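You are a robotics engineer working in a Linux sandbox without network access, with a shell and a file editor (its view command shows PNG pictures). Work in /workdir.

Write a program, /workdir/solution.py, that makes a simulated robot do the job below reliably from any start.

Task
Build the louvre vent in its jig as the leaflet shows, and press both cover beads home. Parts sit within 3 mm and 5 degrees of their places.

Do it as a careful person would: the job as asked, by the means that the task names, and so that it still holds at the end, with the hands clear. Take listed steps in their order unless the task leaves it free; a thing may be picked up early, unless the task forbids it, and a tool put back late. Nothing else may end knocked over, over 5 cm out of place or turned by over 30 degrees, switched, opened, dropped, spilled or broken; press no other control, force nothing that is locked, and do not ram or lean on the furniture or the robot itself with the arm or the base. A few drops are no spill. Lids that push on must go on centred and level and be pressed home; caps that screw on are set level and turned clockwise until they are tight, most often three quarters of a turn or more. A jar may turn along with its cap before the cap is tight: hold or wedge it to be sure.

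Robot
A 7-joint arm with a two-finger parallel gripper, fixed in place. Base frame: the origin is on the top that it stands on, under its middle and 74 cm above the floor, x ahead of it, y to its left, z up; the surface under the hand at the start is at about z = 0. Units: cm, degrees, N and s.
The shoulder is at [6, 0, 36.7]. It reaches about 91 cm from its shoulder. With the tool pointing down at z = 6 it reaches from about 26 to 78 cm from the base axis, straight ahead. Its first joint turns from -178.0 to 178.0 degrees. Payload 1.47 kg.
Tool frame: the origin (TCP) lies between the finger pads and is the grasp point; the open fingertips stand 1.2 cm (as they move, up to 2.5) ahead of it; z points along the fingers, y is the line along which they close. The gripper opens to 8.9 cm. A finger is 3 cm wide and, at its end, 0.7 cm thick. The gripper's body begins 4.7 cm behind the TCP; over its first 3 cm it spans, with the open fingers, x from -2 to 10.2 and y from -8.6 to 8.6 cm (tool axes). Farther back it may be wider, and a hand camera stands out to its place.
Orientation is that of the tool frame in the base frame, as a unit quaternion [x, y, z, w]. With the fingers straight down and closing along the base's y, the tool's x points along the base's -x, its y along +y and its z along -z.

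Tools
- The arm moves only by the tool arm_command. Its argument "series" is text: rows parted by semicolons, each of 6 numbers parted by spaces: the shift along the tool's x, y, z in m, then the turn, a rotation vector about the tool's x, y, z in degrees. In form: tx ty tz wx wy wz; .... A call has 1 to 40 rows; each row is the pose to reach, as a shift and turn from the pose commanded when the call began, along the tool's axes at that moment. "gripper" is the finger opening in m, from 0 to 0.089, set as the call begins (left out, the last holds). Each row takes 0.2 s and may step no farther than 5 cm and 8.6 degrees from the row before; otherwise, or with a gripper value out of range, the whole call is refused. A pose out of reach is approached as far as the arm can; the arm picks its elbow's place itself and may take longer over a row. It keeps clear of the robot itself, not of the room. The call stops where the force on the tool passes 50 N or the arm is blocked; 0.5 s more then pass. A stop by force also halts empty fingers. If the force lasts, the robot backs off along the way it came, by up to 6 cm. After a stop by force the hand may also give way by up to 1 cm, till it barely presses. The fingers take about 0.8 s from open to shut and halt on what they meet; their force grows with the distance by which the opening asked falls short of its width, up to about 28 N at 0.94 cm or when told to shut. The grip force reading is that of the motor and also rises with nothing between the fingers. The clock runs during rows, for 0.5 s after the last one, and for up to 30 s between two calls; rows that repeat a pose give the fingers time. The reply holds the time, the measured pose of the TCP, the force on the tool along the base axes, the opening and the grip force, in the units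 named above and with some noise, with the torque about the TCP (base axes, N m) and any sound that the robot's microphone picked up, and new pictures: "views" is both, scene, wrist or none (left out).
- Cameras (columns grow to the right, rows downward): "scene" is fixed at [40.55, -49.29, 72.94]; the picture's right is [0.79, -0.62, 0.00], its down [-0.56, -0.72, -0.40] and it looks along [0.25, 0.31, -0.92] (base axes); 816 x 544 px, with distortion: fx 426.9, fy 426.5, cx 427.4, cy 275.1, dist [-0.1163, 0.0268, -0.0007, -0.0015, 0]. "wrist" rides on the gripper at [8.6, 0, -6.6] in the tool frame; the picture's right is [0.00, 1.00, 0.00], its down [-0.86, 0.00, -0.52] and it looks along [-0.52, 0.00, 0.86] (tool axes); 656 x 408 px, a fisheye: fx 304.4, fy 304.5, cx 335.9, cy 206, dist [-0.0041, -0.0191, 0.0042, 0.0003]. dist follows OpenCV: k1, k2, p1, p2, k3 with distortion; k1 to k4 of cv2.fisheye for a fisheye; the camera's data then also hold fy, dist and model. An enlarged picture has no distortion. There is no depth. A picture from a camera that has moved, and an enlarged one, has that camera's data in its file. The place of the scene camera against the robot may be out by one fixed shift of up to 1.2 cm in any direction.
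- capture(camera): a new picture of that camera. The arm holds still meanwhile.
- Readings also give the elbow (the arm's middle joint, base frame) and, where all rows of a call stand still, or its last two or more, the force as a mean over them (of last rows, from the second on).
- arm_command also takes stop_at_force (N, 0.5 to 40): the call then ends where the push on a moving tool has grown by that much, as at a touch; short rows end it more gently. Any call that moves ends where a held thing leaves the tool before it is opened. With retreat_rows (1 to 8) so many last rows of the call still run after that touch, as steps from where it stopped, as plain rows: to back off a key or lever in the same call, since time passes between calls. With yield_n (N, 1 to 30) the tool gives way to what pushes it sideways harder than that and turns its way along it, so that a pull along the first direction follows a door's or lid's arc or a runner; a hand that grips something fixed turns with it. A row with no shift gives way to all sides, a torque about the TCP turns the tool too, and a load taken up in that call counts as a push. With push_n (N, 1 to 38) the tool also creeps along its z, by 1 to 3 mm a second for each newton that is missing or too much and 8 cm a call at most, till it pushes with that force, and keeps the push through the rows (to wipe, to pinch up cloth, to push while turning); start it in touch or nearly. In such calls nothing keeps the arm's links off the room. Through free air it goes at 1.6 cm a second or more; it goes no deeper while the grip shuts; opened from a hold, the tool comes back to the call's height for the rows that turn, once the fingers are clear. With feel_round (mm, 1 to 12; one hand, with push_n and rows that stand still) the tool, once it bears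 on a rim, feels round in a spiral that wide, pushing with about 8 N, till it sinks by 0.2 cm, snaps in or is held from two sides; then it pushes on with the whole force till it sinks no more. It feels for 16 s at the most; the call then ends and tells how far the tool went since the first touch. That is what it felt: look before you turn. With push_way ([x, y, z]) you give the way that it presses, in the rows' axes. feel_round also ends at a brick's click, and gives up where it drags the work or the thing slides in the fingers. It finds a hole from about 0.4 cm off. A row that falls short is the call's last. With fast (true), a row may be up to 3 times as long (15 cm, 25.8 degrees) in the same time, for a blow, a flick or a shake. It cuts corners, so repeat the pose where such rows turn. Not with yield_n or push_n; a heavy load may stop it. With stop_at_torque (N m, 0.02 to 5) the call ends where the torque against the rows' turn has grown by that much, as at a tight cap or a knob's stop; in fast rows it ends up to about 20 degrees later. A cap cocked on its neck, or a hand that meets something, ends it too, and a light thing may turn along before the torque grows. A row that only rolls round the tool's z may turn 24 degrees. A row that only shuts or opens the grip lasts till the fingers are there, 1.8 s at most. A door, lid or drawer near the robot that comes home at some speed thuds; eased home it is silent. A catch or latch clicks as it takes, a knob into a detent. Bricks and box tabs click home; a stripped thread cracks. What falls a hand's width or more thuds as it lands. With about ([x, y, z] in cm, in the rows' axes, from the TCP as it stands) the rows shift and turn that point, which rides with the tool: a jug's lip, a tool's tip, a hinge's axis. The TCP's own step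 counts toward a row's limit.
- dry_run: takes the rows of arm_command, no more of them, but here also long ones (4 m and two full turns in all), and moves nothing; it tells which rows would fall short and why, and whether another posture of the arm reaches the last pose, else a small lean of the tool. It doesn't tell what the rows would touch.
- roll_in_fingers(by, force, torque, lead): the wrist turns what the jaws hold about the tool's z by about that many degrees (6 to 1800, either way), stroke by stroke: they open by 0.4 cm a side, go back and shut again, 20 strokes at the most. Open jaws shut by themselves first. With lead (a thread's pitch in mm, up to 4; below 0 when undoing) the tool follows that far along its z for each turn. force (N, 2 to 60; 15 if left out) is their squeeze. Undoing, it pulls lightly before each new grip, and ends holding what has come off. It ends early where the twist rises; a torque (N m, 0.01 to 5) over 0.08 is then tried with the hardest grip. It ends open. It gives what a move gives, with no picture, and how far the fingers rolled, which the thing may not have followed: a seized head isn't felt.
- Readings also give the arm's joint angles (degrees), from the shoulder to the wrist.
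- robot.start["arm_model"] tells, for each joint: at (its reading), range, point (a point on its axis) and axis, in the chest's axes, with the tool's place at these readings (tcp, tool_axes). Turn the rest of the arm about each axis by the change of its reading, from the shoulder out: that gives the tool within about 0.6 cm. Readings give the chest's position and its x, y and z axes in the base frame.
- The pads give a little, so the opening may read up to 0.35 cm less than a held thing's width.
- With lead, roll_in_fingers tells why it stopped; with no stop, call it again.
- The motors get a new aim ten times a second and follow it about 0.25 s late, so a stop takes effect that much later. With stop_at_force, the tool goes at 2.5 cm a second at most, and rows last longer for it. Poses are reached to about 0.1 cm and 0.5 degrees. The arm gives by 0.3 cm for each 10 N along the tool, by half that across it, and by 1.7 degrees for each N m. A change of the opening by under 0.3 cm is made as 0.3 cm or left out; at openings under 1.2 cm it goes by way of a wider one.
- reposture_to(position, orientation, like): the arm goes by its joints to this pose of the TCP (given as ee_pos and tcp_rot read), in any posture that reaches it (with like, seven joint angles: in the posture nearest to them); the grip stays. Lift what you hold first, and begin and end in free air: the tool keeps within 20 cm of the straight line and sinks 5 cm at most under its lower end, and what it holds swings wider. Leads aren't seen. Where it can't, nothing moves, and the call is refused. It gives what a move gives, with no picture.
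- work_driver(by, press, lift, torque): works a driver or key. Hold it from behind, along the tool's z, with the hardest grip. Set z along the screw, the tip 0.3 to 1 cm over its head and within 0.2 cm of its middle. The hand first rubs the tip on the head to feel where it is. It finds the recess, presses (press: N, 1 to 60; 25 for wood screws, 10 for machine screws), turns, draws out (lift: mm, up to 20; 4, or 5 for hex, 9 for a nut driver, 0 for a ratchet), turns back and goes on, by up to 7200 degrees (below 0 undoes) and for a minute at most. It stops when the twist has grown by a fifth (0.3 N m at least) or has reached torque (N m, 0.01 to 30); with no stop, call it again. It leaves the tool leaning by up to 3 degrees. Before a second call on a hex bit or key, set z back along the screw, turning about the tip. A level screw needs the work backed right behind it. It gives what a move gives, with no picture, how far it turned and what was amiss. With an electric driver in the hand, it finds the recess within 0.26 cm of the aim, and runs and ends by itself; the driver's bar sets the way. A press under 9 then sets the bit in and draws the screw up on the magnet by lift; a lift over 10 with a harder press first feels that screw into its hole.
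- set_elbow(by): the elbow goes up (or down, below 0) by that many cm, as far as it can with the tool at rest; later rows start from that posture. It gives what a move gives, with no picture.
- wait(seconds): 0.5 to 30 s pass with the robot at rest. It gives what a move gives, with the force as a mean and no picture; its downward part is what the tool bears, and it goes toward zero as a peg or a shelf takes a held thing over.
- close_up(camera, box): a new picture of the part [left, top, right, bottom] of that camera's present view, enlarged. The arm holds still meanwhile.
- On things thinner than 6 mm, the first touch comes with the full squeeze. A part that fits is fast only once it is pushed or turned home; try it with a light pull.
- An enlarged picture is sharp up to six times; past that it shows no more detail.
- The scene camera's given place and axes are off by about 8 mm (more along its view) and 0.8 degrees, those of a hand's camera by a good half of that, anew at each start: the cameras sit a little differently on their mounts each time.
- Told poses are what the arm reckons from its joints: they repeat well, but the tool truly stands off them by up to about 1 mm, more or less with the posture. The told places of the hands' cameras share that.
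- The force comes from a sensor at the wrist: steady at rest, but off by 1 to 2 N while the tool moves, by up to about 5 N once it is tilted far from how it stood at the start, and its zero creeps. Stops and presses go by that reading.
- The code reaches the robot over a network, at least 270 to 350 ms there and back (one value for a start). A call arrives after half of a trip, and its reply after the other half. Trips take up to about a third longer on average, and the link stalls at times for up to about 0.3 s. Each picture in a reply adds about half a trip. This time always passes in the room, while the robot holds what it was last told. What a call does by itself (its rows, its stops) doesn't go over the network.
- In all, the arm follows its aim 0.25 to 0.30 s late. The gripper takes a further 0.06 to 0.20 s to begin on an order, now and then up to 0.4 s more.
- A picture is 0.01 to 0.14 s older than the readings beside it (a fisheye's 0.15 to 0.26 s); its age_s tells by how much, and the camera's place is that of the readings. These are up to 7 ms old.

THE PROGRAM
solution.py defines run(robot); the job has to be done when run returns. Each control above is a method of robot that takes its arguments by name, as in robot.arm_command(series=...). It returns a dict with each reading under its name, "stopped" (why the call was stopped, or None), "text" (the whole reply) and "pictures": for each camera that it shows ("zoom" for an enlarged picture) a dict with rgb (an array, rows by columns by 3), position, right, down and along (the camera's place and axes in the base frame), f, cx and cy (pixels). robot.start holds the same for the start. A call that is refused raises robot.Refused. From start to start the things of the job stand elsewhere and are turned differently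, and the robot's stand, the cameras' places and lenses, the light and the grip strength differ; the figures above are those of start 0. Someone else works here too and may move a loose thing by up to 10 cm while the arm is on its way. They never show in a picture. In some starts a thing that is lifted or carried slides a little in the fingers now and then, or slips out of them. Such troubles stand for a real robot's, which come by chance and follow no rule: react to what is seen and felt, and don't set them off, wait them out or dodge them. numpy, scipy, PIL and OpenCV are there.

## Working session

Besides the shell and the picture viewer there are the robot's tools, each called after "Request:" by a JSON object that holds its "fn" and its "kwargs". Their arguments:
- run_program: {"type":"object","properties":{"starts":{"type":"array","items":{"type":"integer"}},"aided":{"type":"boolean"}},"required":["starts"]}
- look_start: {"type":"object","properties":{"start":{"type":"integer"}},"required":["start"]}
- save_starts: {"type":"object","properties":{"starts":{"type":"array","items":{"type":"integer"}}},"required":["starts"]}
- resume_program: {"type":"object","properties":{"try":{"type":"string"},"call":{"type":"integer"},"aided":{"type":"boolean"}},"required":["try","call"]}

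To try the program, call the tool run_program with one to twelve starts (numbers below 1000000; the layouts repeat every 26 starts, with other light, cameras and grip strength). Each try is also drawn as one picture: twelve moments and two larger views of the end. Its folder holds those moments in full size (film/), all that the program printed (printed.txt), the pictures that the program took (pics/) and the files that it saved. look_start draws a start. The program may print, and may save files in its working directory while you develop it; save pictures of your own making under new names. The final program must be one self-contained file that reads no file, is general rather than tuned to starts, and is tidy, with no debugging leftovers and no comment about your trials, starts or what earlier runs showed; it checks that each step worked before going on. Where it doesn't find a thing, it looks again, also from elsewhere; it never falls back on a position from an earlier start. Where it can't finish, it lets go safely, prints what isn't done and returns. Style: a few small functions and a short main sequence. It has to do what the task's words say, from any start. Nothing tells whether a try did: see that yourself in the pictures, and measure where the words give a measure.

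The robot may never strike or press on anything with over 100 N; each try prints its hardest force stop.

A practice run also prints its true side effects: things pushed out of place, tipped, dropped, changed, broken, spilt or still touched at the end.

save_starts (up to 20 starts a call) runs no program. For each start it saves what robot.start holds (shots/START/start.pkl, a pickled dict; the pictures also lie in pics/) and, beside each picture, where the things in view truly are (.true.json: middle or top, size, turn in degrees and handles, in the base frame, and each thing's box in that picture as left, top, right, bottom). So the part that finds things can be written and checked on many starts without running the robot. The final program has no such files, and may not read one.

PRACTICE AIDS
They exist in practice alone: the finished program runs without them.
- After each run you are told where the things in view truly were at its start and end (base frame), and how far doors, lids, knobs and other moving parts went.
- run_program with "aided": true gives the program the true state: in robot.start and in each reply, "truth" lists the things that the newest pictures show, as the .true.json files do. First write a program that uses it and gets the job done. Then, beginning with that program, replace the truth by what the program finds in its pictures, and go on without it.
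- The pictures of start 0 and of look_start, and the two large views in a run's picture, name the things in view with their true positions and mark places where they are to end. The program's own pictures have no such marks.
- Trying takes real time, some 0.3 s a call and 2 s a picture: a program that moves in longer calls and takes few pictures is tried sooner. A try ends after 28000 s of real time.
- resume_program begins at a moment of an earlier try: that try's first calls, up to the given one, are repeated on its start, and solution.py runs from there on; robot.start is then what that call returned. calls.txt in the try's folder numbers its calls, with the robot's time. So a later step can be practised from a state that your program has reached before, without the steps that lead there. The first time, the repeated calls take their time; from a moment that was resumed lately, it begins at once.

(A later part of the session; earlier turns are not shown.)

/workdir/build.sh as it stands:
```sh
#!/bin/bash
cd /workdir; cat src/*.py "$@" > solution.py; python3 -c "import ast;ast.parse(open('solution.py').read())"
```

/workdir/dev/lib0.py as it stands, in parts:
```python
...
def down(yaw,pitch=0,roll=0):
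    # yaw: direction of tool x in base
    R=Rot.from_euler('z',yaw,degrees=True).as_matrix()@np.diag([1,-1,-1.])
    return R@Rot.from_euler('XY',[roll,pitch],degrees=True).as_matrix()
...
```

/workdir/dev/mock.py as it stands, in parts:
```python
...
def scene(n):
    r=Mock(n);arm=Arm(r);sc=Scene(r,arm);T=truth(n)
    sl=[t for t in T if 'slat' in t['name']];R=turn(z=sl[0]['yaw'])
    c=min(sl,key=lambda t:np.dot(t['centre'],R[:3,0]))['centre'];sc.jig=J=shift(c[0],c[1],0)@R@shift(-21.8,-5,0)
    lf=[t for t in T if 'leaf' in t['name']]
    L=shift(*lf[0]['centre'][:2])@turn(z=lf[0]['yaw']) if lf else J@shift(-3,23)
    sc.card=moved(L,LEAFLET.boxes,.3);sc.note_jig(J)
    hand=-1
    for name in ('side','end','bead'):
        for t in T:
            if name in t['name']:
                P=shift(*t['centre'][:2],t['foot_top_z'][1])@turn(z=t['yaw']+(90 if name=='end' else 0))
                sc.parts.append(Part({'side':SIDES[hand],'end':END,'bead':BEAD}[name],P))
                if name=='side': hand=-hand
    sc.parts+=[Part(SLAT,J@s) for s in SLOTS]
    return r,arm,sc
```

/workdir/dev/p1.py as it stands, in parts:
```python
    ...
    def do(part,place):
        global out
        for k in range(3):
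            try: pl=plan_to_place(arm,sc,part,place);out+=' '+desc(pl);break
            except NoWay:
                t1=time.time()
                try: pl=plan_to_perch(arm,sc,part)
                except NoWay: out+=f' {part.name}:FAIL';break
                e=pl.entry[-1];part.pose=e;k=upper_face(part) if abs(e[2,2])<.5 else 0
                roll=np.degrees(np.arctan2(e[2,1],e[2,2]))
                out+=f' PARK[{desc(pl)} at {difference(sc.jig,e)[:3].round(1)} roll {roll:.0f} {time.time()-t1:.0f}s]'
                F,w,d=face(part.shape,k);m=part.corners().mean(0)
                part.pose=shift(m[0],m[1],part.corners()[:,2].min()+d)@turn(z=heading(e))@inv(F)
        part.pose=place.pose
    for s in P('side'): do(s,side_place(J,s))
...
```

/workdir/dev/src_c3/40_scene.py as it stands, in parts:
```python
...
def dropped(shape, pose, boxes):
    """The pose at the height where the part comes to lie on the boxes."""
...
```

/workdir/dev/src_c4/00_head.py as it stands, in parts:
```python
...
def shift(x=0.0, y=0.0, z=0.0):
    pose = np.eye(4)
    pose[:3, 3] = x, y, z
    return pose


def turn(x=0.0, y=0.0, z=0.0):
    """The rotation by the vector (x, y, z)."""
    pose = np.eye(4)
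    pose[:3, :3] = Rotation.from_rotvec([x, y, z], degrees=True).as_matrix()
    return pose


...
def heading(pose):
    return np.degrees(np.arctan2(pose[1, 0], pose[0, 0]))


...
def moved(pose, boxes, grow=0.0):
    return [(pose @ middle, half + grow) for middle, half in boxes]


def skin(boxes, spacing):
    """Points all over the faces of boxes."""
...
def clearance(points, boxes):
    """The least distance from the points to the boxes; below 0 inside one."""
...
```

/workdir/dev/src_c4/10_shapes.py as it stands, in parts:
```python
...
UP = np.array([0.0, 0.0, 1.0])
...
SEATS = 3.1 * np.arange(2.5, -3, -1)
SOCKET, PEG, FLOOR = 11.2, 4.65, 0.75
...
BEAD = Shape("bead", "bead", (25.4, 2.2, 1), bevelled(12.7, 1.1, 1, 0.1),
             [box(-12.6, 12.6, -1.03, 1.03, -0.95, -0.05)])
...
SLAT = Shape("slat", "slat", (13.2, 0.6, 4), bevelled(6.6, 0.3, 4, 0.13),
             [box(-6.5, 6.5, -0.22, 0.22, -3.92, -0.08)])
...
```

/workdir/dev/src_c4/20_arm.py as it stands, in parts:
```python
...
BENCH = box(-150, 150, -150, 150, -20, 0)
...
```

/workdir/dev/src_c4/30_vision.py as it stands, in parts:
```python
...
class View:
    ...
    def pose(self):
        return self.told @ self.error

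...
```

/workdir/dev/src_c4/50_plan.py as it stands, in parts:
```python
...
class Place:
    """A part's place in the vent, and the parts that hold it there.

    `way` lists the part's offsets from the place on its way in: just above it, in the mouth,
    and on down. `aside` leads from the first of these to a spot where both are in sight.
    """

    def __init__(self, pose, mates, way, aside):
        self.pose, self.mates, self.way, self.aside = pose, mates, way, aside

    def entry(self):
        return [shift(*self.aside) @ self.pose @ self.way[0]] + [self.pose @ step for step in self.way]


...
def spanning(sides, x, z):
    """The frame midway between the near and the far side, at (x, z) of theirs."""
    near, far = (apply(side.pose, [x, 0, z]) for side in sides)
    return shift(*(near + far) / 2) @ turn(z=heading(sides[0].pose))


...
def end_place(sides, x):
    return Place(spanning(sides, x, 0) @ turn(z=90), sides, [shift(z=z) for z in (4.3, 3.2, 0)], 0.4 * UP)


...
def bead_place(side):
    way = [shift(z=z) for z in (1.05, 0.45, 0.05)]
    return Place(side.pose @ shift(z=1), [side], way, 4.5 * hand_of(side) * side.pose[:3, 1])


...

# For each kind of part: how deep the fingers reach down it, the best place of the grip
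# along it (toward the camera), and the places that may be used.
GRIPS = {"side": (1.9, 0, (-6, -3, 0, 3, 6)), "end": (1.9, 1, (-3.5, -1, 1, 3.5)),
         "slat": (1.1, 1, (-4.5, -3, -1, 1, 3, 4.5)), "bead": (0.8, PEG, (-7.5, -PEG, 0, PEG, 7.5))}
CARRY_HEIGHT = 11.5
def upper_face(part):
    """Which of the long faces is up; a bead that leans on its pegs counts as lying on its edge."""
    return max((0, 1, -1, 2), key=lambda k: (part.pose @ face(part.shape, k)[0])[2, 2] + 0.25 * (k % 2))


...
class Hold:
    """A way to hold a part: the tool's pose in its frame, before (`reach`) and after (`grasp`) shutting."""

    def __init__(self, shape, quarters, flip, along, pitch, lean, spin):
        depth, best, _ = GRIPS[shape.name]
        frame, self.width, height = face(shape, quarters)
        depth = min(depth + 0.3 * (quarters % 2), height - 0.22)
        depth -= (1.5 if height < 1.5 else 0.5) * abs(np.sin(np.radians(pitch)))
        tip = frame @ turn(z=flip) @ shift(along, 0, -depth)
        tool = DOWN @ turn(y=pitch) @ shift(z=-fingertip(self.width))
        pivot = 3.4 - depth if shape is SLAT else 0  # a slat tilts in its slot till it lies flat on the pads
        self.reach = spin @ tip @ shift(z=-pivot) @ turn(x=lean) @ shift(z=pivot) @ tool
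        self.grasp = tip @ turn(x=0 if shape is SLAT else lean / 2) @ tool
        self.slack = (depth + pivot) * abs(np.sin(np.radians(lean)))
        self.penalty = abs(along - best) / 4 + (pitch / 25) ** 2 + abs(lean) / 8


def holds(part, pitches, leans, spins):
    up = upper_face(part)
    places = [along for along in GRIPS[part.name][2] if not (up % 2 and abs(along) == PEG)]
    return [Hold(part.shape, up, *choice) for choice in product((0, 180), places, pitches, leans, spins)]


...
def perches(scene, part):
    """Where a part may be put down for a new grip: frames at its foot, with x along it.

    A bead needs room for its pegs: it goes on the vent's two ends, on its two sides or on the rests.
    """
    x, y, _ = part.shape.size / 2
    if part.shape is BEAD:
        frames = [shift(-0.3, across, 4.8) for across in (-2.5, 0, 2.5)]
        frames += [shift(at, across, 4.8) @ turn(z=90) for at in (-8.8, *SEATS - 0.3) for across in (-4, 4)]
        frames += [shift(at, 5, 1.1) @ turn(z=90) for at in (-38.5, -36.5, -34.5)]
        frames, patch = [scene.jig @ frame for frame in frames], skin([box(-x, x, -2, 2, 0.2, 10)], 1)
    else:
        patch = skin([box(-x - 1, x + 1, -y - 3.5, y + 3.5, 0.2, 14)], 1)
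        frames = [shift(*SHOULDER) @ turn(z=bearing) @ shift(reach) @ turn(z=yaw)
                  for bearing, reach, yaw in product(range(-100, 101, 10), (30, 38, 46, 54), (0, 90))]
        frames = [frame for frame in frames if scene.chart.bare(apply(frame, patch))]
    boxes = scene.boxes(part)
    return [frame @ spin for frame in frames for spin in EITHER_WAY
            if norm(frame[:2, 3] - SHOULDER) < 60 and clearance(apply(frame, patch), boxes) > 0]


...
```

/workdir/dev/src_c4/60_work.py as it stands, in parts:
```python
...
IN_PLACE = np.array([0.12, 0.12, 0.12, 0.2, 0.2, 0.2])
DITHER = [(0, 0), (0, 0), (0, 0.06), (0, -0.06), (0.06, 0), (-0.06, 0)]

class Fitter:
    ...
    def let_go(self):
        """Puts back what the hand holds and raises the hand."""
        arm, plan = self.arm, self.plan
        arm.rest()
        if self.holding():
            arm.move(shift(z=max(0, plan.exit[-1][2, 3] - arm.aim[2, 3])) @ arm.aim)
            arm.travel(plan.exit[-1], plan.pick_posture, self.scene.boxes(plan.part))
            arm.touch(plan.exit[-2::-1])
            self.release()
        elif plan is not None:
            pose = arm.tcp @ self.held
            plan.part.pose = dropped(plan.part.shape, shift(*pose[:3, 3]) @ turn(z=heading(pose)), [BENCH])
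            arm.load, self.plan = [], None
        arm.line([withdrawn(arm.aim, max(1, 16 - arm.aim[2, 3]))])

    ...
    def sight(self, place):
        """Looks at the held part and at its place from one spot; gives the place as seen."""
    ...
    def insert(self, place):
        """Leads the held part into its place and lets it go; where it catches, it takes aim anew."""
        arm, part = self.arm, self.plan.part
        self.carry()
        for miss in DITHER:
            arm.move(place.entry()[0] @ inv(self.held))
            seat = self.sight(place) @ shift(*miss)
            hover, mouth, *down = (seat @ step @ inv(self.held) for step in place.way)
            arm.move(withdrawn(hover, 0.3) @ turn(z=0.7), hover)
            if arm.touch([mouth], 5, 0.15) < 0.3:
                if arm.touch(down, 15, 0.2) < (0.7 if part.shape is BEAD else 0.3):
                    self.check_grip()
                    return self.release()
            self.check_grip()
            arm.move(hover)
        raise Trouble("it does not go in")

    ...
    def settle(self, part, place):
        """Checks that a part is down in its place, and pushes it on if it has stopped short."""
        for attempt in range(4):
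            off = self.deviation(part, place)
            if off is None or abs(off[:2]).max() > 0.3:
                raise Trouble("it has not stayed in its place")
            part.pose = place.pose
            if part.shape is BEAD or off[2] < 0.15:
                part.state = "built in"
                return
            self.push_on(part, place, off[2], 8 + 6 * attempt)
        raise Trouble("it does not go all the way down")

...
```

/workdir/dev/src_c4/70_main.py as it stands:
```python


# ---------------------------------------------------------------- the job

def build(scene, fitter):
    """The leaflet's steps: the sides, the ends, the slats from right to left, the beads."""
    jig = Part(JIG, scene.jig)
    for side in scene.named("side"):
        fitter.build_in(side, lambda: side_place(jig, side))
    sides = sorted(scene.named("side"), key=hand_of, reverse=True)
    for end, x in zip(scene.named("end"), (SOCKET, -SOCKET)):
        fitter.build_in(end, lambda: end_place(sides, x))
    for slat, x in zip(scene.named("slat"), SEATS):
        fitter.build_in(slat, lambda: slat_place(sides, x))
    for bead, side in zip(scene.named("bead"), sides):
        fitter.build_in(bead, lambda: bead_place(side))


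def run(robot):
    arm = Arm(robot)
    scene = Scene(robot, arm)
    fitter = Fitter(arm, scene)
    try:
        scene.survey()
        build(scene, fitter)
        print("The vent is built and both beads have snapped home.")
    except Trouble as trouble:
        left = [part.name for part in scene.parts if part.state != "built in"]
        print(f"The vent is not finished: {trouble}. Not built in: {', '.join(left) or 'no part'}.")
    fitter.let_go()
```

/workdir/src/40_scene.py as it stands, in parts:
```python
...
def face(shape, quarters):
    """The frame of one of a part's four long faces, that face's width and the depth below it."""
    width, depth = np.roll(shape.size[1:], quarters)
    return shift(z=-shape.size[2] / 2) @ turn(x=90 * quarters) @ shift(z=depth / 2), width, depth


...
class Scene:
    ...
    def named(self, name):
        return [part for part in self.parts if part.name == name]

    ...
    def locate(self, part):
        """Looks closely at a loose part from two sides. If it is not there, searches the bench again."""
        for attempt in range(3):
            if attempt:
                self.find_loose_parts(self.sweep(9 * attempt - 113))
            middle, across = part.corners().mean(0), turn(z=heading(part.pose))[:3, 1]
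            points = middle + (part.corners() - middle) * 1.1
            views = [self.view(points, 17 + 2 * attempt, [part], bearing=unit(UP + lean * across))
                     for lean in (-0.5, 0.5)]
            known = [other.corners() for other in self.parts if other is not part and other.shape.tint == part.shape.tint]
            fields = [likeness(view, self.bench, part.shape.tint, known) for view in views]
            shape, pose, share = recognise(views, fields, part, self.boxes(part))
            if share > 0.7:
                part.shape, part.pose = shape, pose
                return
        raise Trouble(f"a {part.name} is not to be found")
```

View /workdir/pics/m.png

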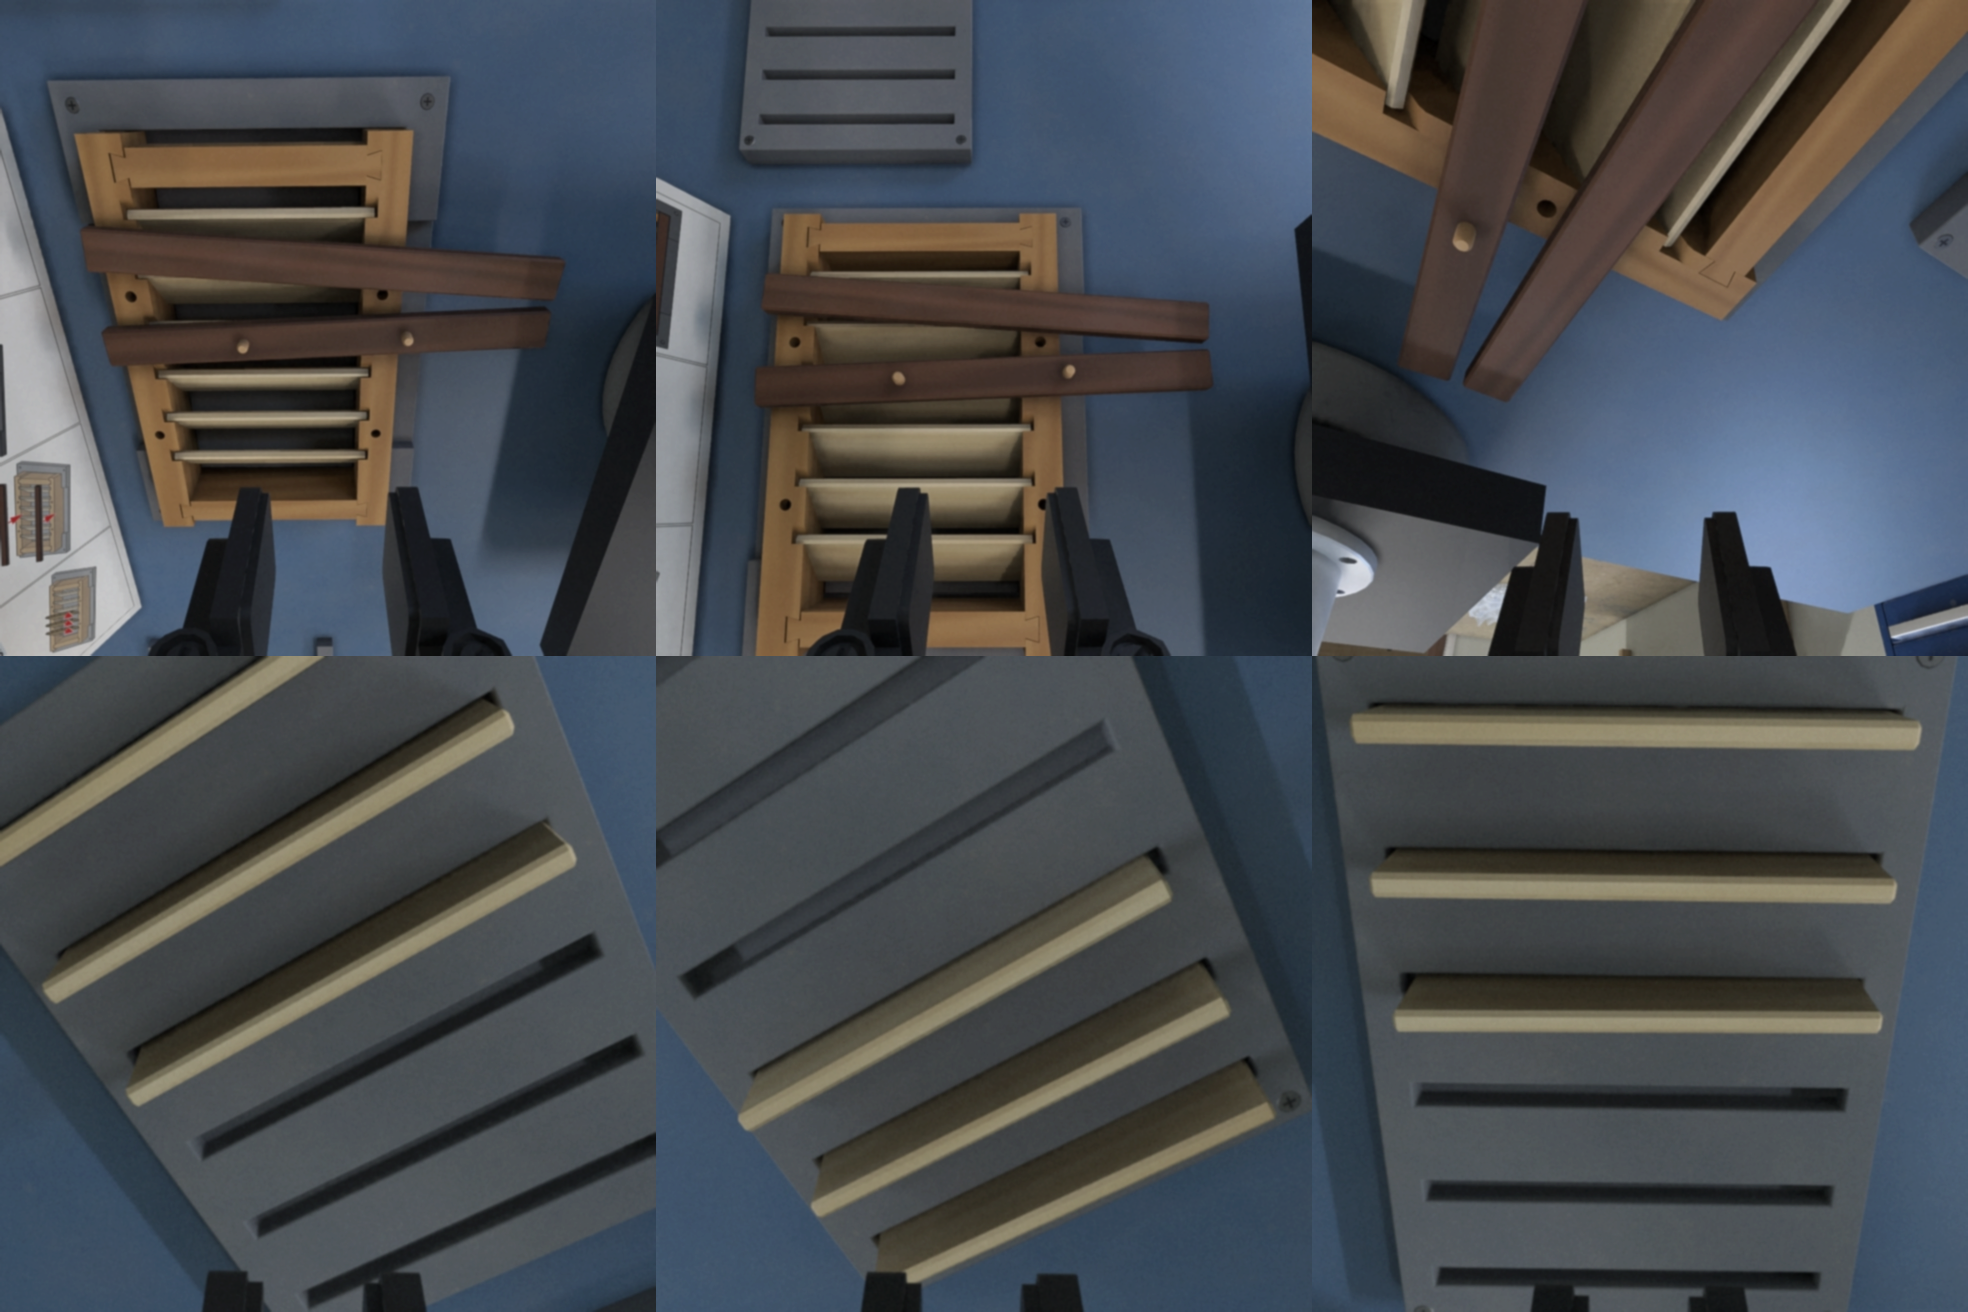

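```bash
cd /workdir && cat > dev/ed.py <<'P'
def sub(f,a,b):
    f='/workdir/src/'+f;s=open(f).read();assert s.count(a)==1,(f,s.count(a),a);open(f,'w').write(s.replace(a,b))
P
cd dev && python3 - <<'P'
from ed import sub
f='50_plan.py'
sub(f,'''    and on down. `aside` leads from the first of these to a spot where both are in sight.
    """

    def __init__(self, pose, mates, way, aside):
        self.pose, self.mates, self.way, self.aside = pose, mates, way, aside
''','''    and on down. `aside` leads from the first of these to a spot where both are in sight.
    `play` is about how far the part may be off and still go in.
    """

    def __init__(self, pose, mates, way, aside, play=0.12):
        self.pose, self.mates, self.way, self.aside, self.play = pose, mates, way, aside, play
''')
sub(f,'''    return Place(spanning(sides, x, 0) @ turn(z=90), sides, [shift(z=z) for z in (4.3, 3.2, 0)], 0.4 * UP)''',
'''    return Place(spanning(sides, x, 0) @ turn(z=90), sides, [shift(z=z) for z in (4.3, 3.2, 0)], 0.4 * UP, 0.04)''')
sub(f,'(1.05, 0.45, 0.05)','(1.05, 0.5, 0.3)')
sub(f,'''# For each kind of part: how deep the fingers reach down it, the best place of the grip
# along it (toward the camera), and the places that may be used.
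GRIPS = {"side": (1.9, 0, (-6, -3, 0, 3, 6)), "end": (1.9, 1, (-3.5, -1, 1, 3.5)),
         "slat": (1.1, 1, (-4.5, -3, -1, 1, 3, 4.5)), "bead": (0.8, PEG, (-7.5, -PEG, 0, PEG, 7.5))}''',
'''# For each kind of part: how deep the fingers may reach down it, and where along it (toward
# the camera) they may take it. The best comes first.
GRIPS = {"side": ((2.4, 1.7), (0, -3, 3, -6, 6)), "end": ((2.4, 1.7), (1, -1, 3.5, -3.5)),
         "slat": ((1.55, 1.1), (1, -1, 3, -3, 4.5, -4.5)), "bead": ((1.1, 0.75), (PEG, 7.5, 0, -PEG, -7.5))}''')
sub(f,'''    def __init__(self, shape, quarters, flip, along, pitch, lean, spin):
        depth, best, _ = GRIPS[shape.name]
        frame, self.width, height = face(shape, quarters)
        depth = min(depth + 0.3 * (quarters % 2), height - 0.22)
        depth -=''','''    def __init__(self, shape, quarters, flip, depth, along, pitch, lean, spin):
        depths, places = GRIPS[shape.name]
        frame, self.width, height = face(shape, quarters)
        self.penalty = (abs(along - places[0]) / 4 + (pitch / (15 if height < 1.5 else 25)) ** 2
                        + abs(lean) / 8 + 1.5 * (depth < depths[0]))
        if quarters:
            depth = min(depth + 0.3, height - 0.25)
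        depth -=''')
sub(f,'''        self.penalty = abs(along - best) / 4 + (pitch / 25) ** 2 + abs(lean) / 8
''','')
sub(f,'''    up = upper_face(part)
    places = [along for along in GRIPS[part.name][2] if not (up % 2 and abs(along) == PEG)]
    return [Hold(part.shape, up, *choice) for choice in product((0, 180), places, pitches, leans, spins)]''',
'''    up, (depths, places) = upper_face(part), GRIPS[part.name]
    places = [along for along in places if not (up % 2 and abs(along) == PEG)]
    return [Hold(part.shape, up, *choice) for choice in product((0, 180), depths, places, pitches, leans, spins)]''')
sub(f,'''        frames = [shift(-0.3, across, 4.8) for across in (-2.5, 0, 2.5)]
        frames += [shift(at, across, 4.8) @ turn(z=90) for at in (-8.8, *SEATS - 0.3) for across in (-4, 4)]
''','''        slope = 4 * any(bead.state == "built in" for bead in scene.named("bead"))
        frames = [shift(-0.3, across, 4.8) for across in (-2.5, 0, 2.5)]
        frames += [shift(at, 8.2, 4.8) @ turn(x=-slope) @ shift(y=across - 8.2) @ turn(z=90)
                   for at in (-8.8, *SEATS - 0.3) for across in (-4.3, 0, 4.3)]
''')
f='60_work.py'
sub(f,'DITHER = [(0, 0), (0, 0), (0, 0.06), (0, -0.06), (0.06, 0), (-0.06, 0)]','DITHER = np.array([(0, 0), (0, 0), (1, 0), (-1, 0), (0, 1), (0, -1), (1.5, 0.5), (-1.5, -0.5), (0, 2), (0, -2)])')
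sub(f,'shift(*miss)','shift(*place.play * miss)')
sub(f,'off[2] < 0.15','off[2] < 0.22')
sub(f,'''            pose = arm.tcp @ self.held
            plan.part.pose = dropped(plan.part.shape, shift(*pose[:3, 3]) @ turn(z=heading(pose)), [BENCH])
''','''            pose = arm.tcp @ self.held
            plan.part.pose = shift(*pose[:2, 3], plan.part.shape.size[2]) @ turn(z=heading(pose))
''')
sub(f,'(0.7 if part.shape is BEAD else 0.3)','0.35')
f='70_main.py'
sub(f,'''    for bead, side in zip(scene.named("bead"), sides):''','''    for bead in scene.named("bead"):
        scene.locate(bead)
    for bead, side in zip(sorted(scene.named("bead"), key=lambda bead: bead.pose[2, 2]), sides):''')
f='40_scene.py'
sub(f,'''            if share > 0.7:
''','''            if share > 0.7 and clearance(skin(moved(pose, shape.boxes), 1), self.fixtures) > -0.6 - (shape is SLAT):
''')
P
sed -i 's/sc.parts+=\[Part(SLAT,J@s) for s in SLOTS\]/sc.parts+=[Part(SLAT,J@s,"racked") for s in SLOTS]/' mock.py
sed -i 's/        part.pose=place.pose$/        part.pose=place.pose;part.state="built in"/' p1.py
(python3 p1.py 0 9 21 22 4 8 > /tmp/a.txt 2>&1 &  python3 p1.py 23 25 11 16 13 3 14 > /tmp/b.txt 2>&1; wait); cat /tmp/a.txt /tmp/b.txt
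```

```text
0: si:1.4(p-30 l0>0)x si:1.4(p-30 l0>0) en:0.4 PARK[en:1.0 at [ 28.2 -16.    4. ] roll 0 1s] en:0.4 sl:1.5(p0 l0>40) sl:1.5(p0 l0>40) sl:0.0 sl:0.0 sl:0.0 sl:0.0 be:1.0 be:0.0 26s
9: si:0.4 si:0.4 en:0.6 en:1.9(p-30 l0>0) sl:1.5(p0 l0>40) sl:1.5(p0 l0>-40) sl:0.0 sl:0.0 sl:0.0 sl:0.0 be:0.0 be:0.0 24s
21: si:0.4 si:0.4 en:0.0 en:0.0 sl:1.9(p15 l0>-40) sl:1.5(p0 l0>40) sl:0.5 sl:1.6(p0 l-13>40) sl:2.1(p0 l-13>40) sl:4.0(p-15 l-13>40) be:0.0 be:0.0 30s
22: si:0.4 si:0.0 en:0.0 en:0.0 sl:1.9(p15 l0>-40) sl:1.5(p0 l0>40) sl:0.5 sl:1.6(p0 l-13>40) sl:2.1(p0 l-13>40) sl:4.0(p-15 l-13>-40) be:0.0 be:0.0 30s
4: [roll 90 foot [0.0, 2.2]] si:0.0 si:0.4 en:0.4 en:0.0 sl:1.5(p0 l0>-40) sl:1.5(p0 l0>-40) sl:0.0 sl:0.0 sl:0.0 sl:0.0 PARK[be:0.7 at [ 6.7 -4.3  6.3] roll 36 0s] be:2.2(p0 l0>0) be:0.0 23s
8: [roll 90 foot [0.0, 2.2]] si:0.4x si:1.4(p-30 l0>0)x en:0.4 en:0.4 sl:1.5(p0 l0>40) sl:1.5(p0 l0>40) sl:0.0 sl:0.0 sl:0.0 sl:0.0 PARK[be:0.7 at [ 6.7 -4.3  6.3] roll 36 0s] be:1.7(p-15 l0>0) be:0.0 21s
23: si:0.0 si:0.0 en:1.9(p30 l0>0)x en:0.0 sl:1.9(p-15 l0>-40) sl:1.5(p0 l0>-40) sl:0.0 sl:0.0 sl:0.0 sl:0.0 PARK[be:2.0(p0 l16>8) at [-1.9 -4.3  5.8] roll 0 1s] be:0.7 PARK[be:3.0(p-4 l24>12) at [-1.9 -4.2  6.7] roll -0 1s] be:0.7 33s
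25: si:0.4x si:0.4x PARK[en:3.0(p0 l-24>-12) at [  5.8 -23.    4. ] roll 0 1s] en:0.0 en:0.0 sl:1.5(p0 l0>40) sl:1.5(p0 l0>40) sl:0.0 sl:0.0 sl:0.0 sl:0.9 be:0.0 be:0.0 29s
11: [roll 90 foot [0.0, 2.2]] si:1.5(p0 l0>0) si:1.1(p-15 l0>0) en:0.4 en:0.4 sl:1.5(p0 l0>40) sl:1.5(p0 l0>40) sl:0.0 sl:0.0 sl:0.0 sl:0.0 PARK[be:0.7 at [ 0.5 -4.3  6.3] roll 36 1s] be:2.5(p-15 l0>0) be:0.0 26s
16: [roll 46 foot [-0.6, 2.2]] si:0.4 si:0.0 en:0.4 en:0.4 sl:1.5(p0 l0>40) sl:1.5(p0 l0>40) sl:0.0 sl:0.0 sl:0.0 sl:0.0 PARK[be:3.7(p0 l30>42) at [ 3.6 -4.3  6.3] roll 36 1s] be:3.2(p-15 l0>0) be:0.0 27s
13: [roll 180 foot [0.0, 1.8]] si:1.9(p-15 l0>0)x si:1.4(p-30 l0>0) en:0.4 en:0.4 sl:1.5(p0 l0>40) sl:1.5(p0 l0>40) sl:0.0 sl:0.0 sl:0.0 sl:0.0 PARK[be:0.7 at [ 0.5 -4.3  5.9] roll -103 2s] PARK[be:0.7 at [ 0.5 -4.3  6.3] roll -36 0s] be:3.2(p-15 l0>0) be:0.0 26s
3: si:0.4x si:0.4 en:0.4 en:0.4 sl:1.5(p0 l0>40) sl:1.5(p0 l0>40) sl:0.0 sl:0.0 sl:0.0 sl:0.0 be:0.0 be:0.7 19s
14: si:1.4(p-30 l0>0)x si:1.4(p-30 l0>0) en:0.4 en:0.4 sl:1.5(p0 l0>40) sl:1.5(p0 l0>40) sl:0.0 sl:0.0 sl:0.0 sl:0.0 be:0.0 be:0.0 24s
```

```bash
cd /workdir && ./build.sh dev/t_dbg.py
```

```text
(no output)
```

Request:
{"fn": "run_program", "kwargs": {"starts": [26,29,35,40,47,49,51,30,42,39]}}

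```text
start 26: the program ran to its end; ended at 916 s after 430 calls; force stops 0; side effects: none; picture: runs/018_start26/film.png
truly, at the start (base frame, cm): louvre slat middle [40.0, -29.3, 2.5], turned -90.0 degrees; louvre slat middle [40.0, -32.8, 2.5], turned -90.0 degrees; louvre slat middle [40.0, -36.3, 2.5], turned -90.0 degrees; louvre slat middle [40.0, -39.8, 2.5], turned -90.0 degrees; louvre slat middle [40.0, -43.3, 2.5], turned -90.0 degrees; louvre slat middle [40.0, -46.8, 2.5], turned -90.0 degrees; louvre side middle [21.5, 13.5, 2.0], turned -7.0 degrees; louvre end middle [17.2, -34.2, 2.0], turned -111.0 degrees; louvre side middle [28.9, 20.0, 2.0], turned -3.0 degrees; louvre end middle [55.9, -54.1, 2.0], turned 125.0 degrees; cover bead middle [40.0, 26.3, 1.2], turned 0.0 degrees; cover bead middle [35.0, 35.0, 0.9], turned -171.0 degrees; leaflet middle [57.8, -5.0, 13.3], turned -89.0 degrees
truly, at the end (base frame, cm): louvre slat middle [35.0, -15.3, 3.0], turned 90.0 degrees; louvre slat middle [35.0, -12.2, 3.0], turned 90.0 degrees; louvre slat middle [35.0, -9.1, 3.0], turned 90.0 degrees; louvre slat middle [35.0, -6.0, 3.0], turned 90.0 degrees; louvre slat middle [34.9, -2.9, 3.0], turned -90.0 degrees; louvre slat middle [35.0, 0.2, 3.0], turned -90.0 degrees; louvre side middle [27.9, -7.5, 2.8], turned -90.0 degrees; louvre end middle [35.0, 3.7, 2.8], turned -90.0 degrees; louvre side middle [42.1, -7.5, 2.8], turned -90.0 degrees; louvre end middle [35.0, -18.7, 2.8], turned -90.0 degrees; cover bead middle [42.1, -7.5, 4.9], turned -90.0 degrees; cover bead middle [27.9, -7.5, 4.9], turned 90.0 degrees; leaflet middle [57.8, -5.0, 13.3], turned -89.0 degrees
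Mishap with a bead: there is no free way for the hand.
The vent is built and both beads have snapped home.

start 29: the program ran to its end; ended at 505 s after 219 calls; force stops 0; side effects: none; picture: runs/018_start29/film.png
truly, at the start (base frame, cm): louvre slat middle [41.9, 7.6, 2.5], turned -45.0 degrees; louvre slat middle [44.4, 5.1, 2.5], turned -45.0 degrees; louvre slat middle [46.8, 2.7, 2.5], turned -45.0 degrees; louvre slat middle [49.3, 0.2, 2.5], turned -45.0 degrees; louvre slat middle [51.8, -2.3, 2.5], turned -45.0 degrees; louvre slat middle [54.3, -4.8, 2.5], turned -45.0 degrees; louvre side middle [5.5, 29.7, 2.0], turned 58.0 degrees; louvre end middle [41.6, -17.5, 2.0], turned 113.0 degrees; louvre side middle [-2.6, 35.0, 2.0], turned 58.0 degrees; louvre end middle [27.5, -0.9, 2.0], turned -47.0 degrees; cover bead middle [-8.2, 42.4, 1.1], turned 36.0 degrees; cover bead middle [-13.3, 48.0, 0.9], turned -134.0 degrees; leaflet middle [37.0, 38.3, 13.3], turned -45.0 degrees
truly, at the end (base frame, cm): 
Mishap with a side: the fingers did not close on it.
Mishap with a side: there is no free way for the hand.
Mishap with a side: there is no free way for the hand.
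Mishap with a side: there is no free way for the hand.
Mishap with a side: there is no free way for the hand.
Mishap with a side: there is no free way for the hand.
Mishap with a side: there is no free way for the hand.
Mishap with a side: there is no free way for the hand.
The vent is not finished: a side could not be put in its place. Not built in: side, side, end, end, bead, bead, slat, slat, slat, slat, slat, slat.

start 35: the program ran to its end; ended at 527 s after 242 calls; force stops 0; side effects: none; picture: runs/018_start35/film.png
truly, at the start (base frame, cm): louvre slat middle [40.0, -19.3, 2.5], turned -90.0 degrees; louvre slat middle [40.0, -22.8, 2.5], turned -90.0 degrees; louvre slat middle [40.0, -26.3, 2.5], turned -90.0 degrees; louvre slat middle [40.0, -29.8, 2.5], turned -90.0 degrees; louvre slat middle [40.0, -33.3, 2.5], turned -90.0 degrees; louvre slat middle [40.0, -36.8, 2.5], turned -90.0 degrees; louvre side middle [28.4, 22.5, 2.0], turned -176.0 degrees; louvre end middle [20.2, 2.4, 2.0], turned -150.0 degrees; louvre side middle [26.5, 29.6, 2.0], turned 9.0 degrees; louvre end middle [12.9, -20.2, 2.0], turned 141.0 degrees; cover bead middle [40.0, 36.3, 1.2], turned 0.0 degrees; cover bead middle [37.1, 48.8, 1.0], turned -134.0 degrees; leaflet middle [58.7, 5.5, 13.3], turned -90.0 degrees
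truly, at the end (base frame, cm): louvre slat middle [40.0, -19.3, 2.5], turned -90.0 degrees; louvre slat middle [40.0, -22.8, 2.5], turned -90.0 degrees; louvre slat middle [40.0, -26.3, 2.5], turned -90.0 degrees; louvre slat middle [40.0, -29.8, 2.5], turned -90.0 degrees; louvre slat middle [40.0, -33.3, 2.5], turned -90.0 degrees; louvre slat middle [40.0, -36.8, 2.5], turned -90.0 degrees; louvre side middle [27.9, 2.5, 2.8], turned -90.0 degrees; louvre end middle [19.9, 2.2, 2.0], turned -150.0 degrees; louvre side middle [42.1, 2.5, 2.8], turned -90.0 degrees; louvre end middle [35.0, -8.7, 2.8], turned -90.0 degrees; cover bead middle [40.0, 36.3, 1.2], turned 0.0 degrees; cover bead middle [37.1, 48.8, 1.0], turned -134.0 degrees; leaflet middle [58.7, 5.5, 13.3], turned -90.0 degrees
Mishap with a end: the arm cannot get there (it found no way there; nothing moved).
Mishap with a end: there is no free way for the hand.
Mishap with a end: there is no free way for the hand.
Mishap with a end: there is no free way for the hand.
Mishap with a end: there is no free way for the hand.
Mishap with a end: there is no free way for the hand.
Mishap with a end: there is no free way for the hand.
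Mishap with a end: there is no free way for the hand.
The vent is not finished: a end could not be put in its place. Not built in: end, bead, bead, slat, slat, slat, slat, slat, slat.

start 40: the program ran to its end; ended at 1332 s after 576 calls; force stops 0; side effects: none; picture: runs/018_start40/film.png
truly, at the start (base frame, cm): louvre slat middle [40.0, -24.3, 2.5], turned -90.0 degrees; louvre slat middle [40.0, -27.8, 2.5], turned -90.0 degrees; louvre slat middle [40.0, -31.3, 2.5], turned -90.0 degrees; louvre slat middle [40.0, -34.8, 2.5], turned -90.0 degrees; louvre slat middle [40.0, -38.3, 2.5], turned -90.0 degrees; louvre slat middle [40.0, -41.8, 2.5], turned -90.0 degrees; louvre side middle [21.7, 15.0, 2.0], turned -4.0 degrees; louvre end middle [21.7, -25.2, 2.0], turned -4.0 degrees; louvre side middle [29.5, 22.9, 2.0], turned 1.0 degrees; louvre end middle [18.1, -38.2, 2.0], turned 102.0 degrees; cover bead middle [40.0, 31.3, 1.2], turned 0.0 degrees; cover bead middle [36.4, 45.6, 0.9], turned -38.0 degrees
truly, at the end (base frame, cm): 
Mishap with a end: the hand was stopped (stopped in row 5: the held thing left the tool; the commanded pose is now the measured one).
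Mishap with a slat: the hand was stopped (stopped in row 6: the held thing left the tool; the commanded pose is now the measured one).
Mishap with a bead: there is no free way for the hand.
Mishap with a bead: there is no free way for the hand.
Mishap with a bead: there is no free way for the hand.
Mishap with a bead: there is no free way for the hand.
Mishap with a bead: there is no free way for the hand.
Mishap with a bead: there is no free way for the hand.
Mishap with a bead: there is no free way for the hand.
Mishap with a bead: there is no free way for the hand.
The vent is not finished: a bead could not be put in its place. Not built in: bead, bead.

start 47: the program ran to its end; ended at 1582 s after 780 calls; force stops 3, the hardest at 77 N; side effects: none; picture: runs/018_start47/film.png
truly, at the start (base frame, cm): louvre slat middle [70.2, -13.6, 2.5], turned -45.0 degrees; louvre slat middle [72.7, -16.1, 2.5], turned -45.0 degrees; louvre slat middle [75.1, -18.6, 2.5], turned -45.0 degrees; louvre slat middle [77.6, -21.0, 2.5], turned -45.0 degrees; louvre slat middle [80.1, -23.5, 2.5], turned -45.0 degrees; louvre slat middle [82.6, -26.0, 2.5], turned -45.0 degrees; louvre side middle [32.5, 8.8, 2.0], turned 47.0 degrees; louvre end middle [48.0, -23.8, 2.0], turned -138.0 degrees; louvre side middle [30.8, 14.5, 2.0], turned 47.0 degrees; louvre end middle [46.5, -35.7, 2.0], turned 30.0 degrees; cover bead middle [25.9, 33.9, 0.9], turned -135.0 degrees; cover bead middle [30.0, 25.0, 1.2], turned 56.0 degrees
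truly, at the end (base frame, cm): louvre slat middle [56.8, -7.3, 3.0], turned 135.0 degrees; louvre slat middle [54.6, -5.1, 3.0], turned -45.0 degrees; louvre slat middle [52.4, -2.9, 3.0], turned -45.0 degrees; louvre slat middle [50.2, -0.7, 3.0], turned -45.0 degrees; louvre slat middle [48.0, 1.5, 3.0], turned -45.0 degrees; louvre slat middle [45.8, 3.7, 3.0], turned -45.0 degrees; louvre side middle [46.3, -6.8, 2.8], turned -45.0 degrees; louvre end middle [43.4, 6.1, 2.8], turned -45.0 degrees; louvre side middle [56.3, 3.2, 2.8], turned -45.0 degrees; louvre end middle [59.2, -9.7, 2.8], turned -45.0 degrees; cover bead middle [46.3, -6.8, 4.9], turned 135.0 degrees; cover bead middle [54.4, 1.2, 4.9], turned 135.0 degrees; leaflet middle [64.8, 16.5, 13.3], turned -48.0 degrees
Mishap with a side: the fingers met something on their way down.
Mishap with a side: it has not stayed in its place.
Mishap with a slat: it does not go in.
Mishap with a bead: a bead has not snapped home.
The vent is not finished: a bead has not snapped home. Not built in: no part.

start 49: the program ran to its end; ended at 1505 s after 695 calls; force stops 0; side effects: none; picture: runs/018_start49/film.png
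truly, at the start (base frame, cm): louvre slat middle [35.0, 15.7, 2.5], turned -90.0 degrees; louvre slat middle [35.0, 12.2, 2.5], turned -90.0 degrees; louvre slat middle [35.0, 8.7, 2.5], turned -90.0 degrees; louvre slat middle [35.0, 5.2, 2.5], turned -90.0 degrees; louvre slat middle [35.0, 1.7, 2.5], turned -90.0 degrees; louvre slat middle [35.0, -1.8, 2.5], turned -90.0 degrees; louvre side middle [24.7, 60.0, 2.0], turned -2.0 degrees; louvre end middle [19.0, -5.0, 2.0], turned 107.0 degrees; louvre side middle [20.2, 66.8, 2.0], turned -1.0 degrees; louvre end middle [55.2, 12.5, 2.0], turned -177.0 degrees; cover bead middle [35.0, 71.3, 1.2], turned 0.0 degrees; cover bead middle [24.5, 78.5, 1.1], turned 164.0 degrees; leaflet middle [52.2, 43.0, 13.3], turned -91.0 degrees
truly, at the end (base frame, cm): louvre slat middle [30.1, 29.7, 3.0], turned -90.0 degrees; louvre slat middle [30.1, 32.8, 3.0], turned -90.0 degrees; louvre slat middle [30.1, 35.9, 3.0], turned -90.0 degrees; louvre slat middle [30.0, 39.0, 3.0], turned -90.0 degrees; louvre slat middle [30.0, 42.1, 3.0], turned -90.0 degrees; louvre slat middle [30.0, 45.2, 3.0], turned -90.0 degrees; louvre side middle [22.9, 37.5, 2.8], turned -90.0 degrees; louvre end middle [30.0, 48.7, 2.8], turned 90.0 degrees; louvre side middle [37.1, 37.5, 2.8], turned -90.0 degrees; louvre end middle [30.0, 26.3, 2.8], turned -90.0 degrees; cover bead middle [37.1, 37.5, 4.9], turned -90.0 degrees; cover bead middle [22.9, 37.5, 4.9], turned 90.0 degrees; leaflet middle [52.2, 43.0, 13.3], turned -91.0 degrees
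Mishap with a end: the arm cannot get there (it found no way there; nothing moved).
Mishap with a end: the arm cannot get there (it found no way there; nothing moved).
Mishap with a slat: the hand was stopped (stopped in row 8: the held thing left the tool; the commanded pose is now the measured one).
Mishap with a bead: the fingers did not close on it.
Mishap with a bead: it has slipped out of the fingers.
Mishap with a bead: the arm was stopped on its way (the held thing left the tool; the commanded pose is now the measured one).
Mishap with a bead: a bead is not to be found.
Mishap with a bead: the hand was stopped (stopped in row 6: the held thing left the tool; the commanded pose is now the measured one).
The vent is built and both beads have snapped home.

start 51: the program did not end by itself; ended at 472 s after 229 calls; force stops 0; side effects: none; picture: runs/018_start51/film.png
truly, at the start (base frame, cm): louvre slat middle [63.1, -6.5, 2.5], turned -45.0 degrees; louvre slat middle [65.6, -9.0, 2.5], turned -45.0 degrees; louvre slat middle [68.1, -11.5, 2.5], turned -45.0 degrees; louvre slat middle [70.5, -13.9, 2.5], turned -45.0 degrees; louvre slat middle [73.0, -16.4, 2.5], turned -45.0 degrees; louvre slat middle [75.5, -18.9, 2.5], turned -45.0 degrees; louvre side middle [24.5, 7.6, 2.0], turned 67.0 degrees; louvre end middle [76.7, -32.0, 2.0], turned 154.0 degrees; louvre side middle [22.4, 23.9, 2.0], turned 52.0 degrees; louvre end middle [58.7, -27.7, 2.0], turned 109.0 degrees; cover bead middle [23.8, 32.7, 1.2], turned 45.0 degrees; cover bead middle [14.1, 39.9, 1.0], turned -161.0 degrees; leaflet middle [54.2, 27.6, 13.3], turned -45.0 degrees
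truly, at the end (base frame, cm): louvre slat middle [63.1, -6.5, 2.5], turned -45.0 degrees; louvre slat middle [65.6, -9.0, 2.5], turned -45.0 degrees; louvre slat middle [68.1, -11.5, 2.5], turned -45.0 degrees; louvre slat middle [70.5, -13.9, 2.5], turned -45.0 degrees; louvre slat middle [73.0, -16.4, 2.5], turned -45.0 degrees; louvre slat middle [75.5, -18.9, 2.5], turned -45.0 degrees; louvre side middle [39.2, 0.3, 2.8], turned -45.0 degrees; louvre end middle [30.0, -10.0, 0.9], turned -124.0 degrees; louvre side middle [49.2, 10.4, 2.8], turned -45.0 degrees; louvre end middle [52.1, -2.6, 2.8], turned 135.0 degrees; cover bead middle [23.8, 32.7, 1.2], turned 45.0 degrees; cover bead middle [14.1, 39.9, 1.0], turned -161.0 degrees; leaflet middle [54.2, 27.6, 13.3], turned -45.0 degrees
Mishap with a end: there is no way to take the end from where it lies.
Mishap with a end: there is no way to take the end from where it lies.
Mishap with a end: there is no way to take the end from where it lies.
Mishap with a end: there is no way to take the end from where it lies.
Mishap with a end: there is no way to take the end from where it lies.

start 30: the program ran to its end; ended at 553 s after 247 calls; force stops 0; side effects: none; picture: runs/018_start30/film.png
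truly, at the start (base frame, cm): louvre slat middle [41.9, 14.7, 2.5], turned -45.0 degrees; louvre slat middle [44.4, 12.2, 2.5], turned -45.0 degrees; louvre slat middle [46.8, 9.7, 2.5], turned -45.0 degrees; louvre slat middle [49.3, 7.3, 2.5], turned -45.0 degrees; louvre slat middle [51.8, 4.8, 2.5], turned -45.0 degrees; louvre slat middle [54.3, 2.3, 2.5], turned -45.0 degrees; louvre side middle [1.9, 34.0, 2.0], turned 58.0 degrees; louvre end middle [34.3, -15.6, 2.0], turned -2.0 degrees; louvre side middle [2.1, 43.8, 2.0], turned 45.0 degrees; louvre end middle [65.4, -1.5, 2.0], turned -131.0 degrees; cover bead middle [6.3, 58.1, 1.1], turned 57.0 degrees; cover bead middle [-8.5, 57.1, 1.1], turned -124.0 degrees
truly, at the end (base frame, cm): louvre slat middle [41.9, 14.7, 2.5], turned -45.0 degrees; louvre slat middle [44.4, 12.2, 2.5], turned -45.0 degrees; louvre slat middle [46.8, 9.7, 2.5], turned -45.0 degrees; louvre slat middle [49.3, 7.3, 2.5], turned -45.0 degrees; louvre slat middle [51.8, 4.8, 2.5], turned -45.0 degrees; louvre slat middle [54.3, 2.3, 2.5], turned -45.0 degrees; louvre side middle [1.6, 34.2, 2.0], turned 57.0 degrees; louvre end middle [34.3, -15.6, 2.0], turned -2.0 degrees; louvre side middle [28.0, 31.6, 2.8], turned -45.0 degrees; louvre end middle [65.4, -1.5, 2.0], turned -131.0 degrees; cover bead middle [6.3, 58.1, 1.1], turned 57.0 degrees; cover bead middle [-8.5, 57.1, 1.1], turned -124.0 degrees; leaflet middle [37.6, 45.4, 13.3], turned -45.0 degrees
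Mishap with a side: there is no free way for the hand.
Mishap with a side: there is no free way for the hand.
Mishap with a side: there is no free way for the hand.
Mishap with a side: the hand was stopped (stopped in row 5: the held thing left the tool; the commanded pose is now the measured one).
Mishap with a side: there is no free way for the hand.
Mishap with a side: there is no free way for the hand.
Mishap with a side: there is no free way for the hand.
Mishap with a side: there is no free way for the hand.
The vent is not finished: a side could not be put in its place. Not built in: side, end, end, bead, bead, slat, slat, slat, slat, slat, slat.

start 42: the program ran to its end; ended at 1002 s after 469 calls; force stops 0; side effects: none; picture: runs/018_start42/film.png
truly, at the start (base frame, cm): louvre slat middle [40.0, -29.3, 2.5], turned -90.0 degrees; louvre slat middle [40.0, -32.8, 2.5], turned -90.0 degrees; louvre slat middle [40.0, -36.3, 2.5], turned -90.0 degrees; louvre slat middle [40.0, -39.8, 2.5], turned -90.0 degrees; louvre slat middle [40.0, -43.3, 2.5], turned -90.0 degrees; louvre slat middle [40.0, -46.8, 2.5], turned -90.0 degrees; louvre side middle [32.1, 11.1, 2.0], turned 3.0 degrees; louvre end middle [16.5, -28.9, 2.0], turned 63.0 degrees; louvre side middle [38.0, 20.4, 2.0], turned 1.0 degrees; louvre end middle [35.3, -54.3, 2.0], turned 126.0 degrees; cover bead middle [40.0, 26.3, 1.2], turned 0.0 degrees; cover bead middle [42.7, 40.6, 0.8], turned 139.0 degrees; leaflet middle [58.7, -4.5, 13.3], turned -90.0 degrees
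truly, at the end (base frame, cm): louvre slat middle [35.0, -15.3, 3.0], turned 90.0 degrees; louvre slat middle [35.0, -12.2, 3.0], turned 90.0 degrees; louvre slat middle [35.0, -9.1, 3.0], turned 90.0 degrees; louvre slat middle [35.1, -6.0, 3.0], turned 90.0 degrees; louvre slat middle [35.0, -2.9, 3.0], turned -90.0 degrees; louvre slat middle [35.0, 0.2, 3.0], turned -90.0 degrees; louvre side middle [27.9, -7.5, 2.8], turned -90.0 degrees; louvre end middle [35.0, 3.7, 2.8], turned 90.0 degrees; louvre side middle [42.1, -7.5, 2.8], turned -90.0 degrees; louvre end middle [35.0, -18.7, 2.8], turned 90.0 degrees; cover bead middle [42.1, -7.5, 4.9], turned -90.0 degrees; cover bead middle [27.9, -7.5, 4.9], turned 90.0 degrees; leaflet middle [58.7, -4.5, 13.3], turned -90.0 degrees
Mishap with a slat: the hand was stopped (stopped in row 7: the held thing left the tool; the commanded pose is now the measured one).
The vent is built and both beads have snapped home.

start 39: the program ran to its end; ended at 41 s after 30 calls; force stops 0; side effects: none; picture: runs/018_start39/film.png
truly, at the start (base frame, cm): louvre slat middle [40.0, -29.2, 2.5], turned -90.0 degrees; louvre slat middle [40.0, -32.7, 2.5], turned -90.0 degrees; louvre slat middle [40.0, -36.2, 2.5], turned -90.0 degrees; louvre slat middle [40.0, -39.7, 2.5], turned -90.0 degrees; louvre slat middle [40.0, -43.2, 2.5], turned -90.0 degrees; louvre slat middle [40.0, -46.7, 2.5], turned -90.0 degrees; louvre side middle [23.5, 9.1, 2.0], turned 11.0 degrees; louvre end middle [3.5, -26.1, 2.0], turned -101.0 degrees; louvre side middle [27.1, 19.0, 2.0], turned -4.0 degrees; louvre end middle [15.9, -36.5, 2.0], turned -167.0 degrees; cover bead middle [40.0, 26.3,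 1.2], turned 0.0 degrees; cover bead middle [34.2, 37.4, 0.9], turned -176.0 degrees; leaflet middle [57.6, -0.4, 13.3], turned -87.0 degrees
truly, at the end (base frame, cm): louvre slat middle [40.0, -29.2, 2.5], turned -90.0 degrees; louvre slat middle [40.0, -32.7, 2.5], turned -90.0 degrees; louvre slat middle [40.0, -36.2, 2.5], turned -90.0 degrees; louvre slat middle [40.0, -39.7, 2.5], turned -90.0 degrees; louvre slat middle [40.0, -43.2, 2.5], turned -90.0 degrees; louvre slat middle [40.0, -46.7, 2.5], turned -90.0 degrees; louvre side middle [23.5, 9.1, 2.0], turned 11.0 degrees; louvre end middle [3.5, -26.1, 2.0], turned -101.0 degrees; louvre side middle [27.1, 19.0, 2.0], turned -4.0 degrees; louvre end middle [15.9, -36.5, 2.0], turned -167.0 degrees; cover bead middle [40.0, 26.3, 1.2], turned 0.0 degrees; cover bead middle [34.2, 37.4, 0.9], turned -176.0 degrees
The vent is not finished: the jig is not to be seen. Not built in: no part.
```

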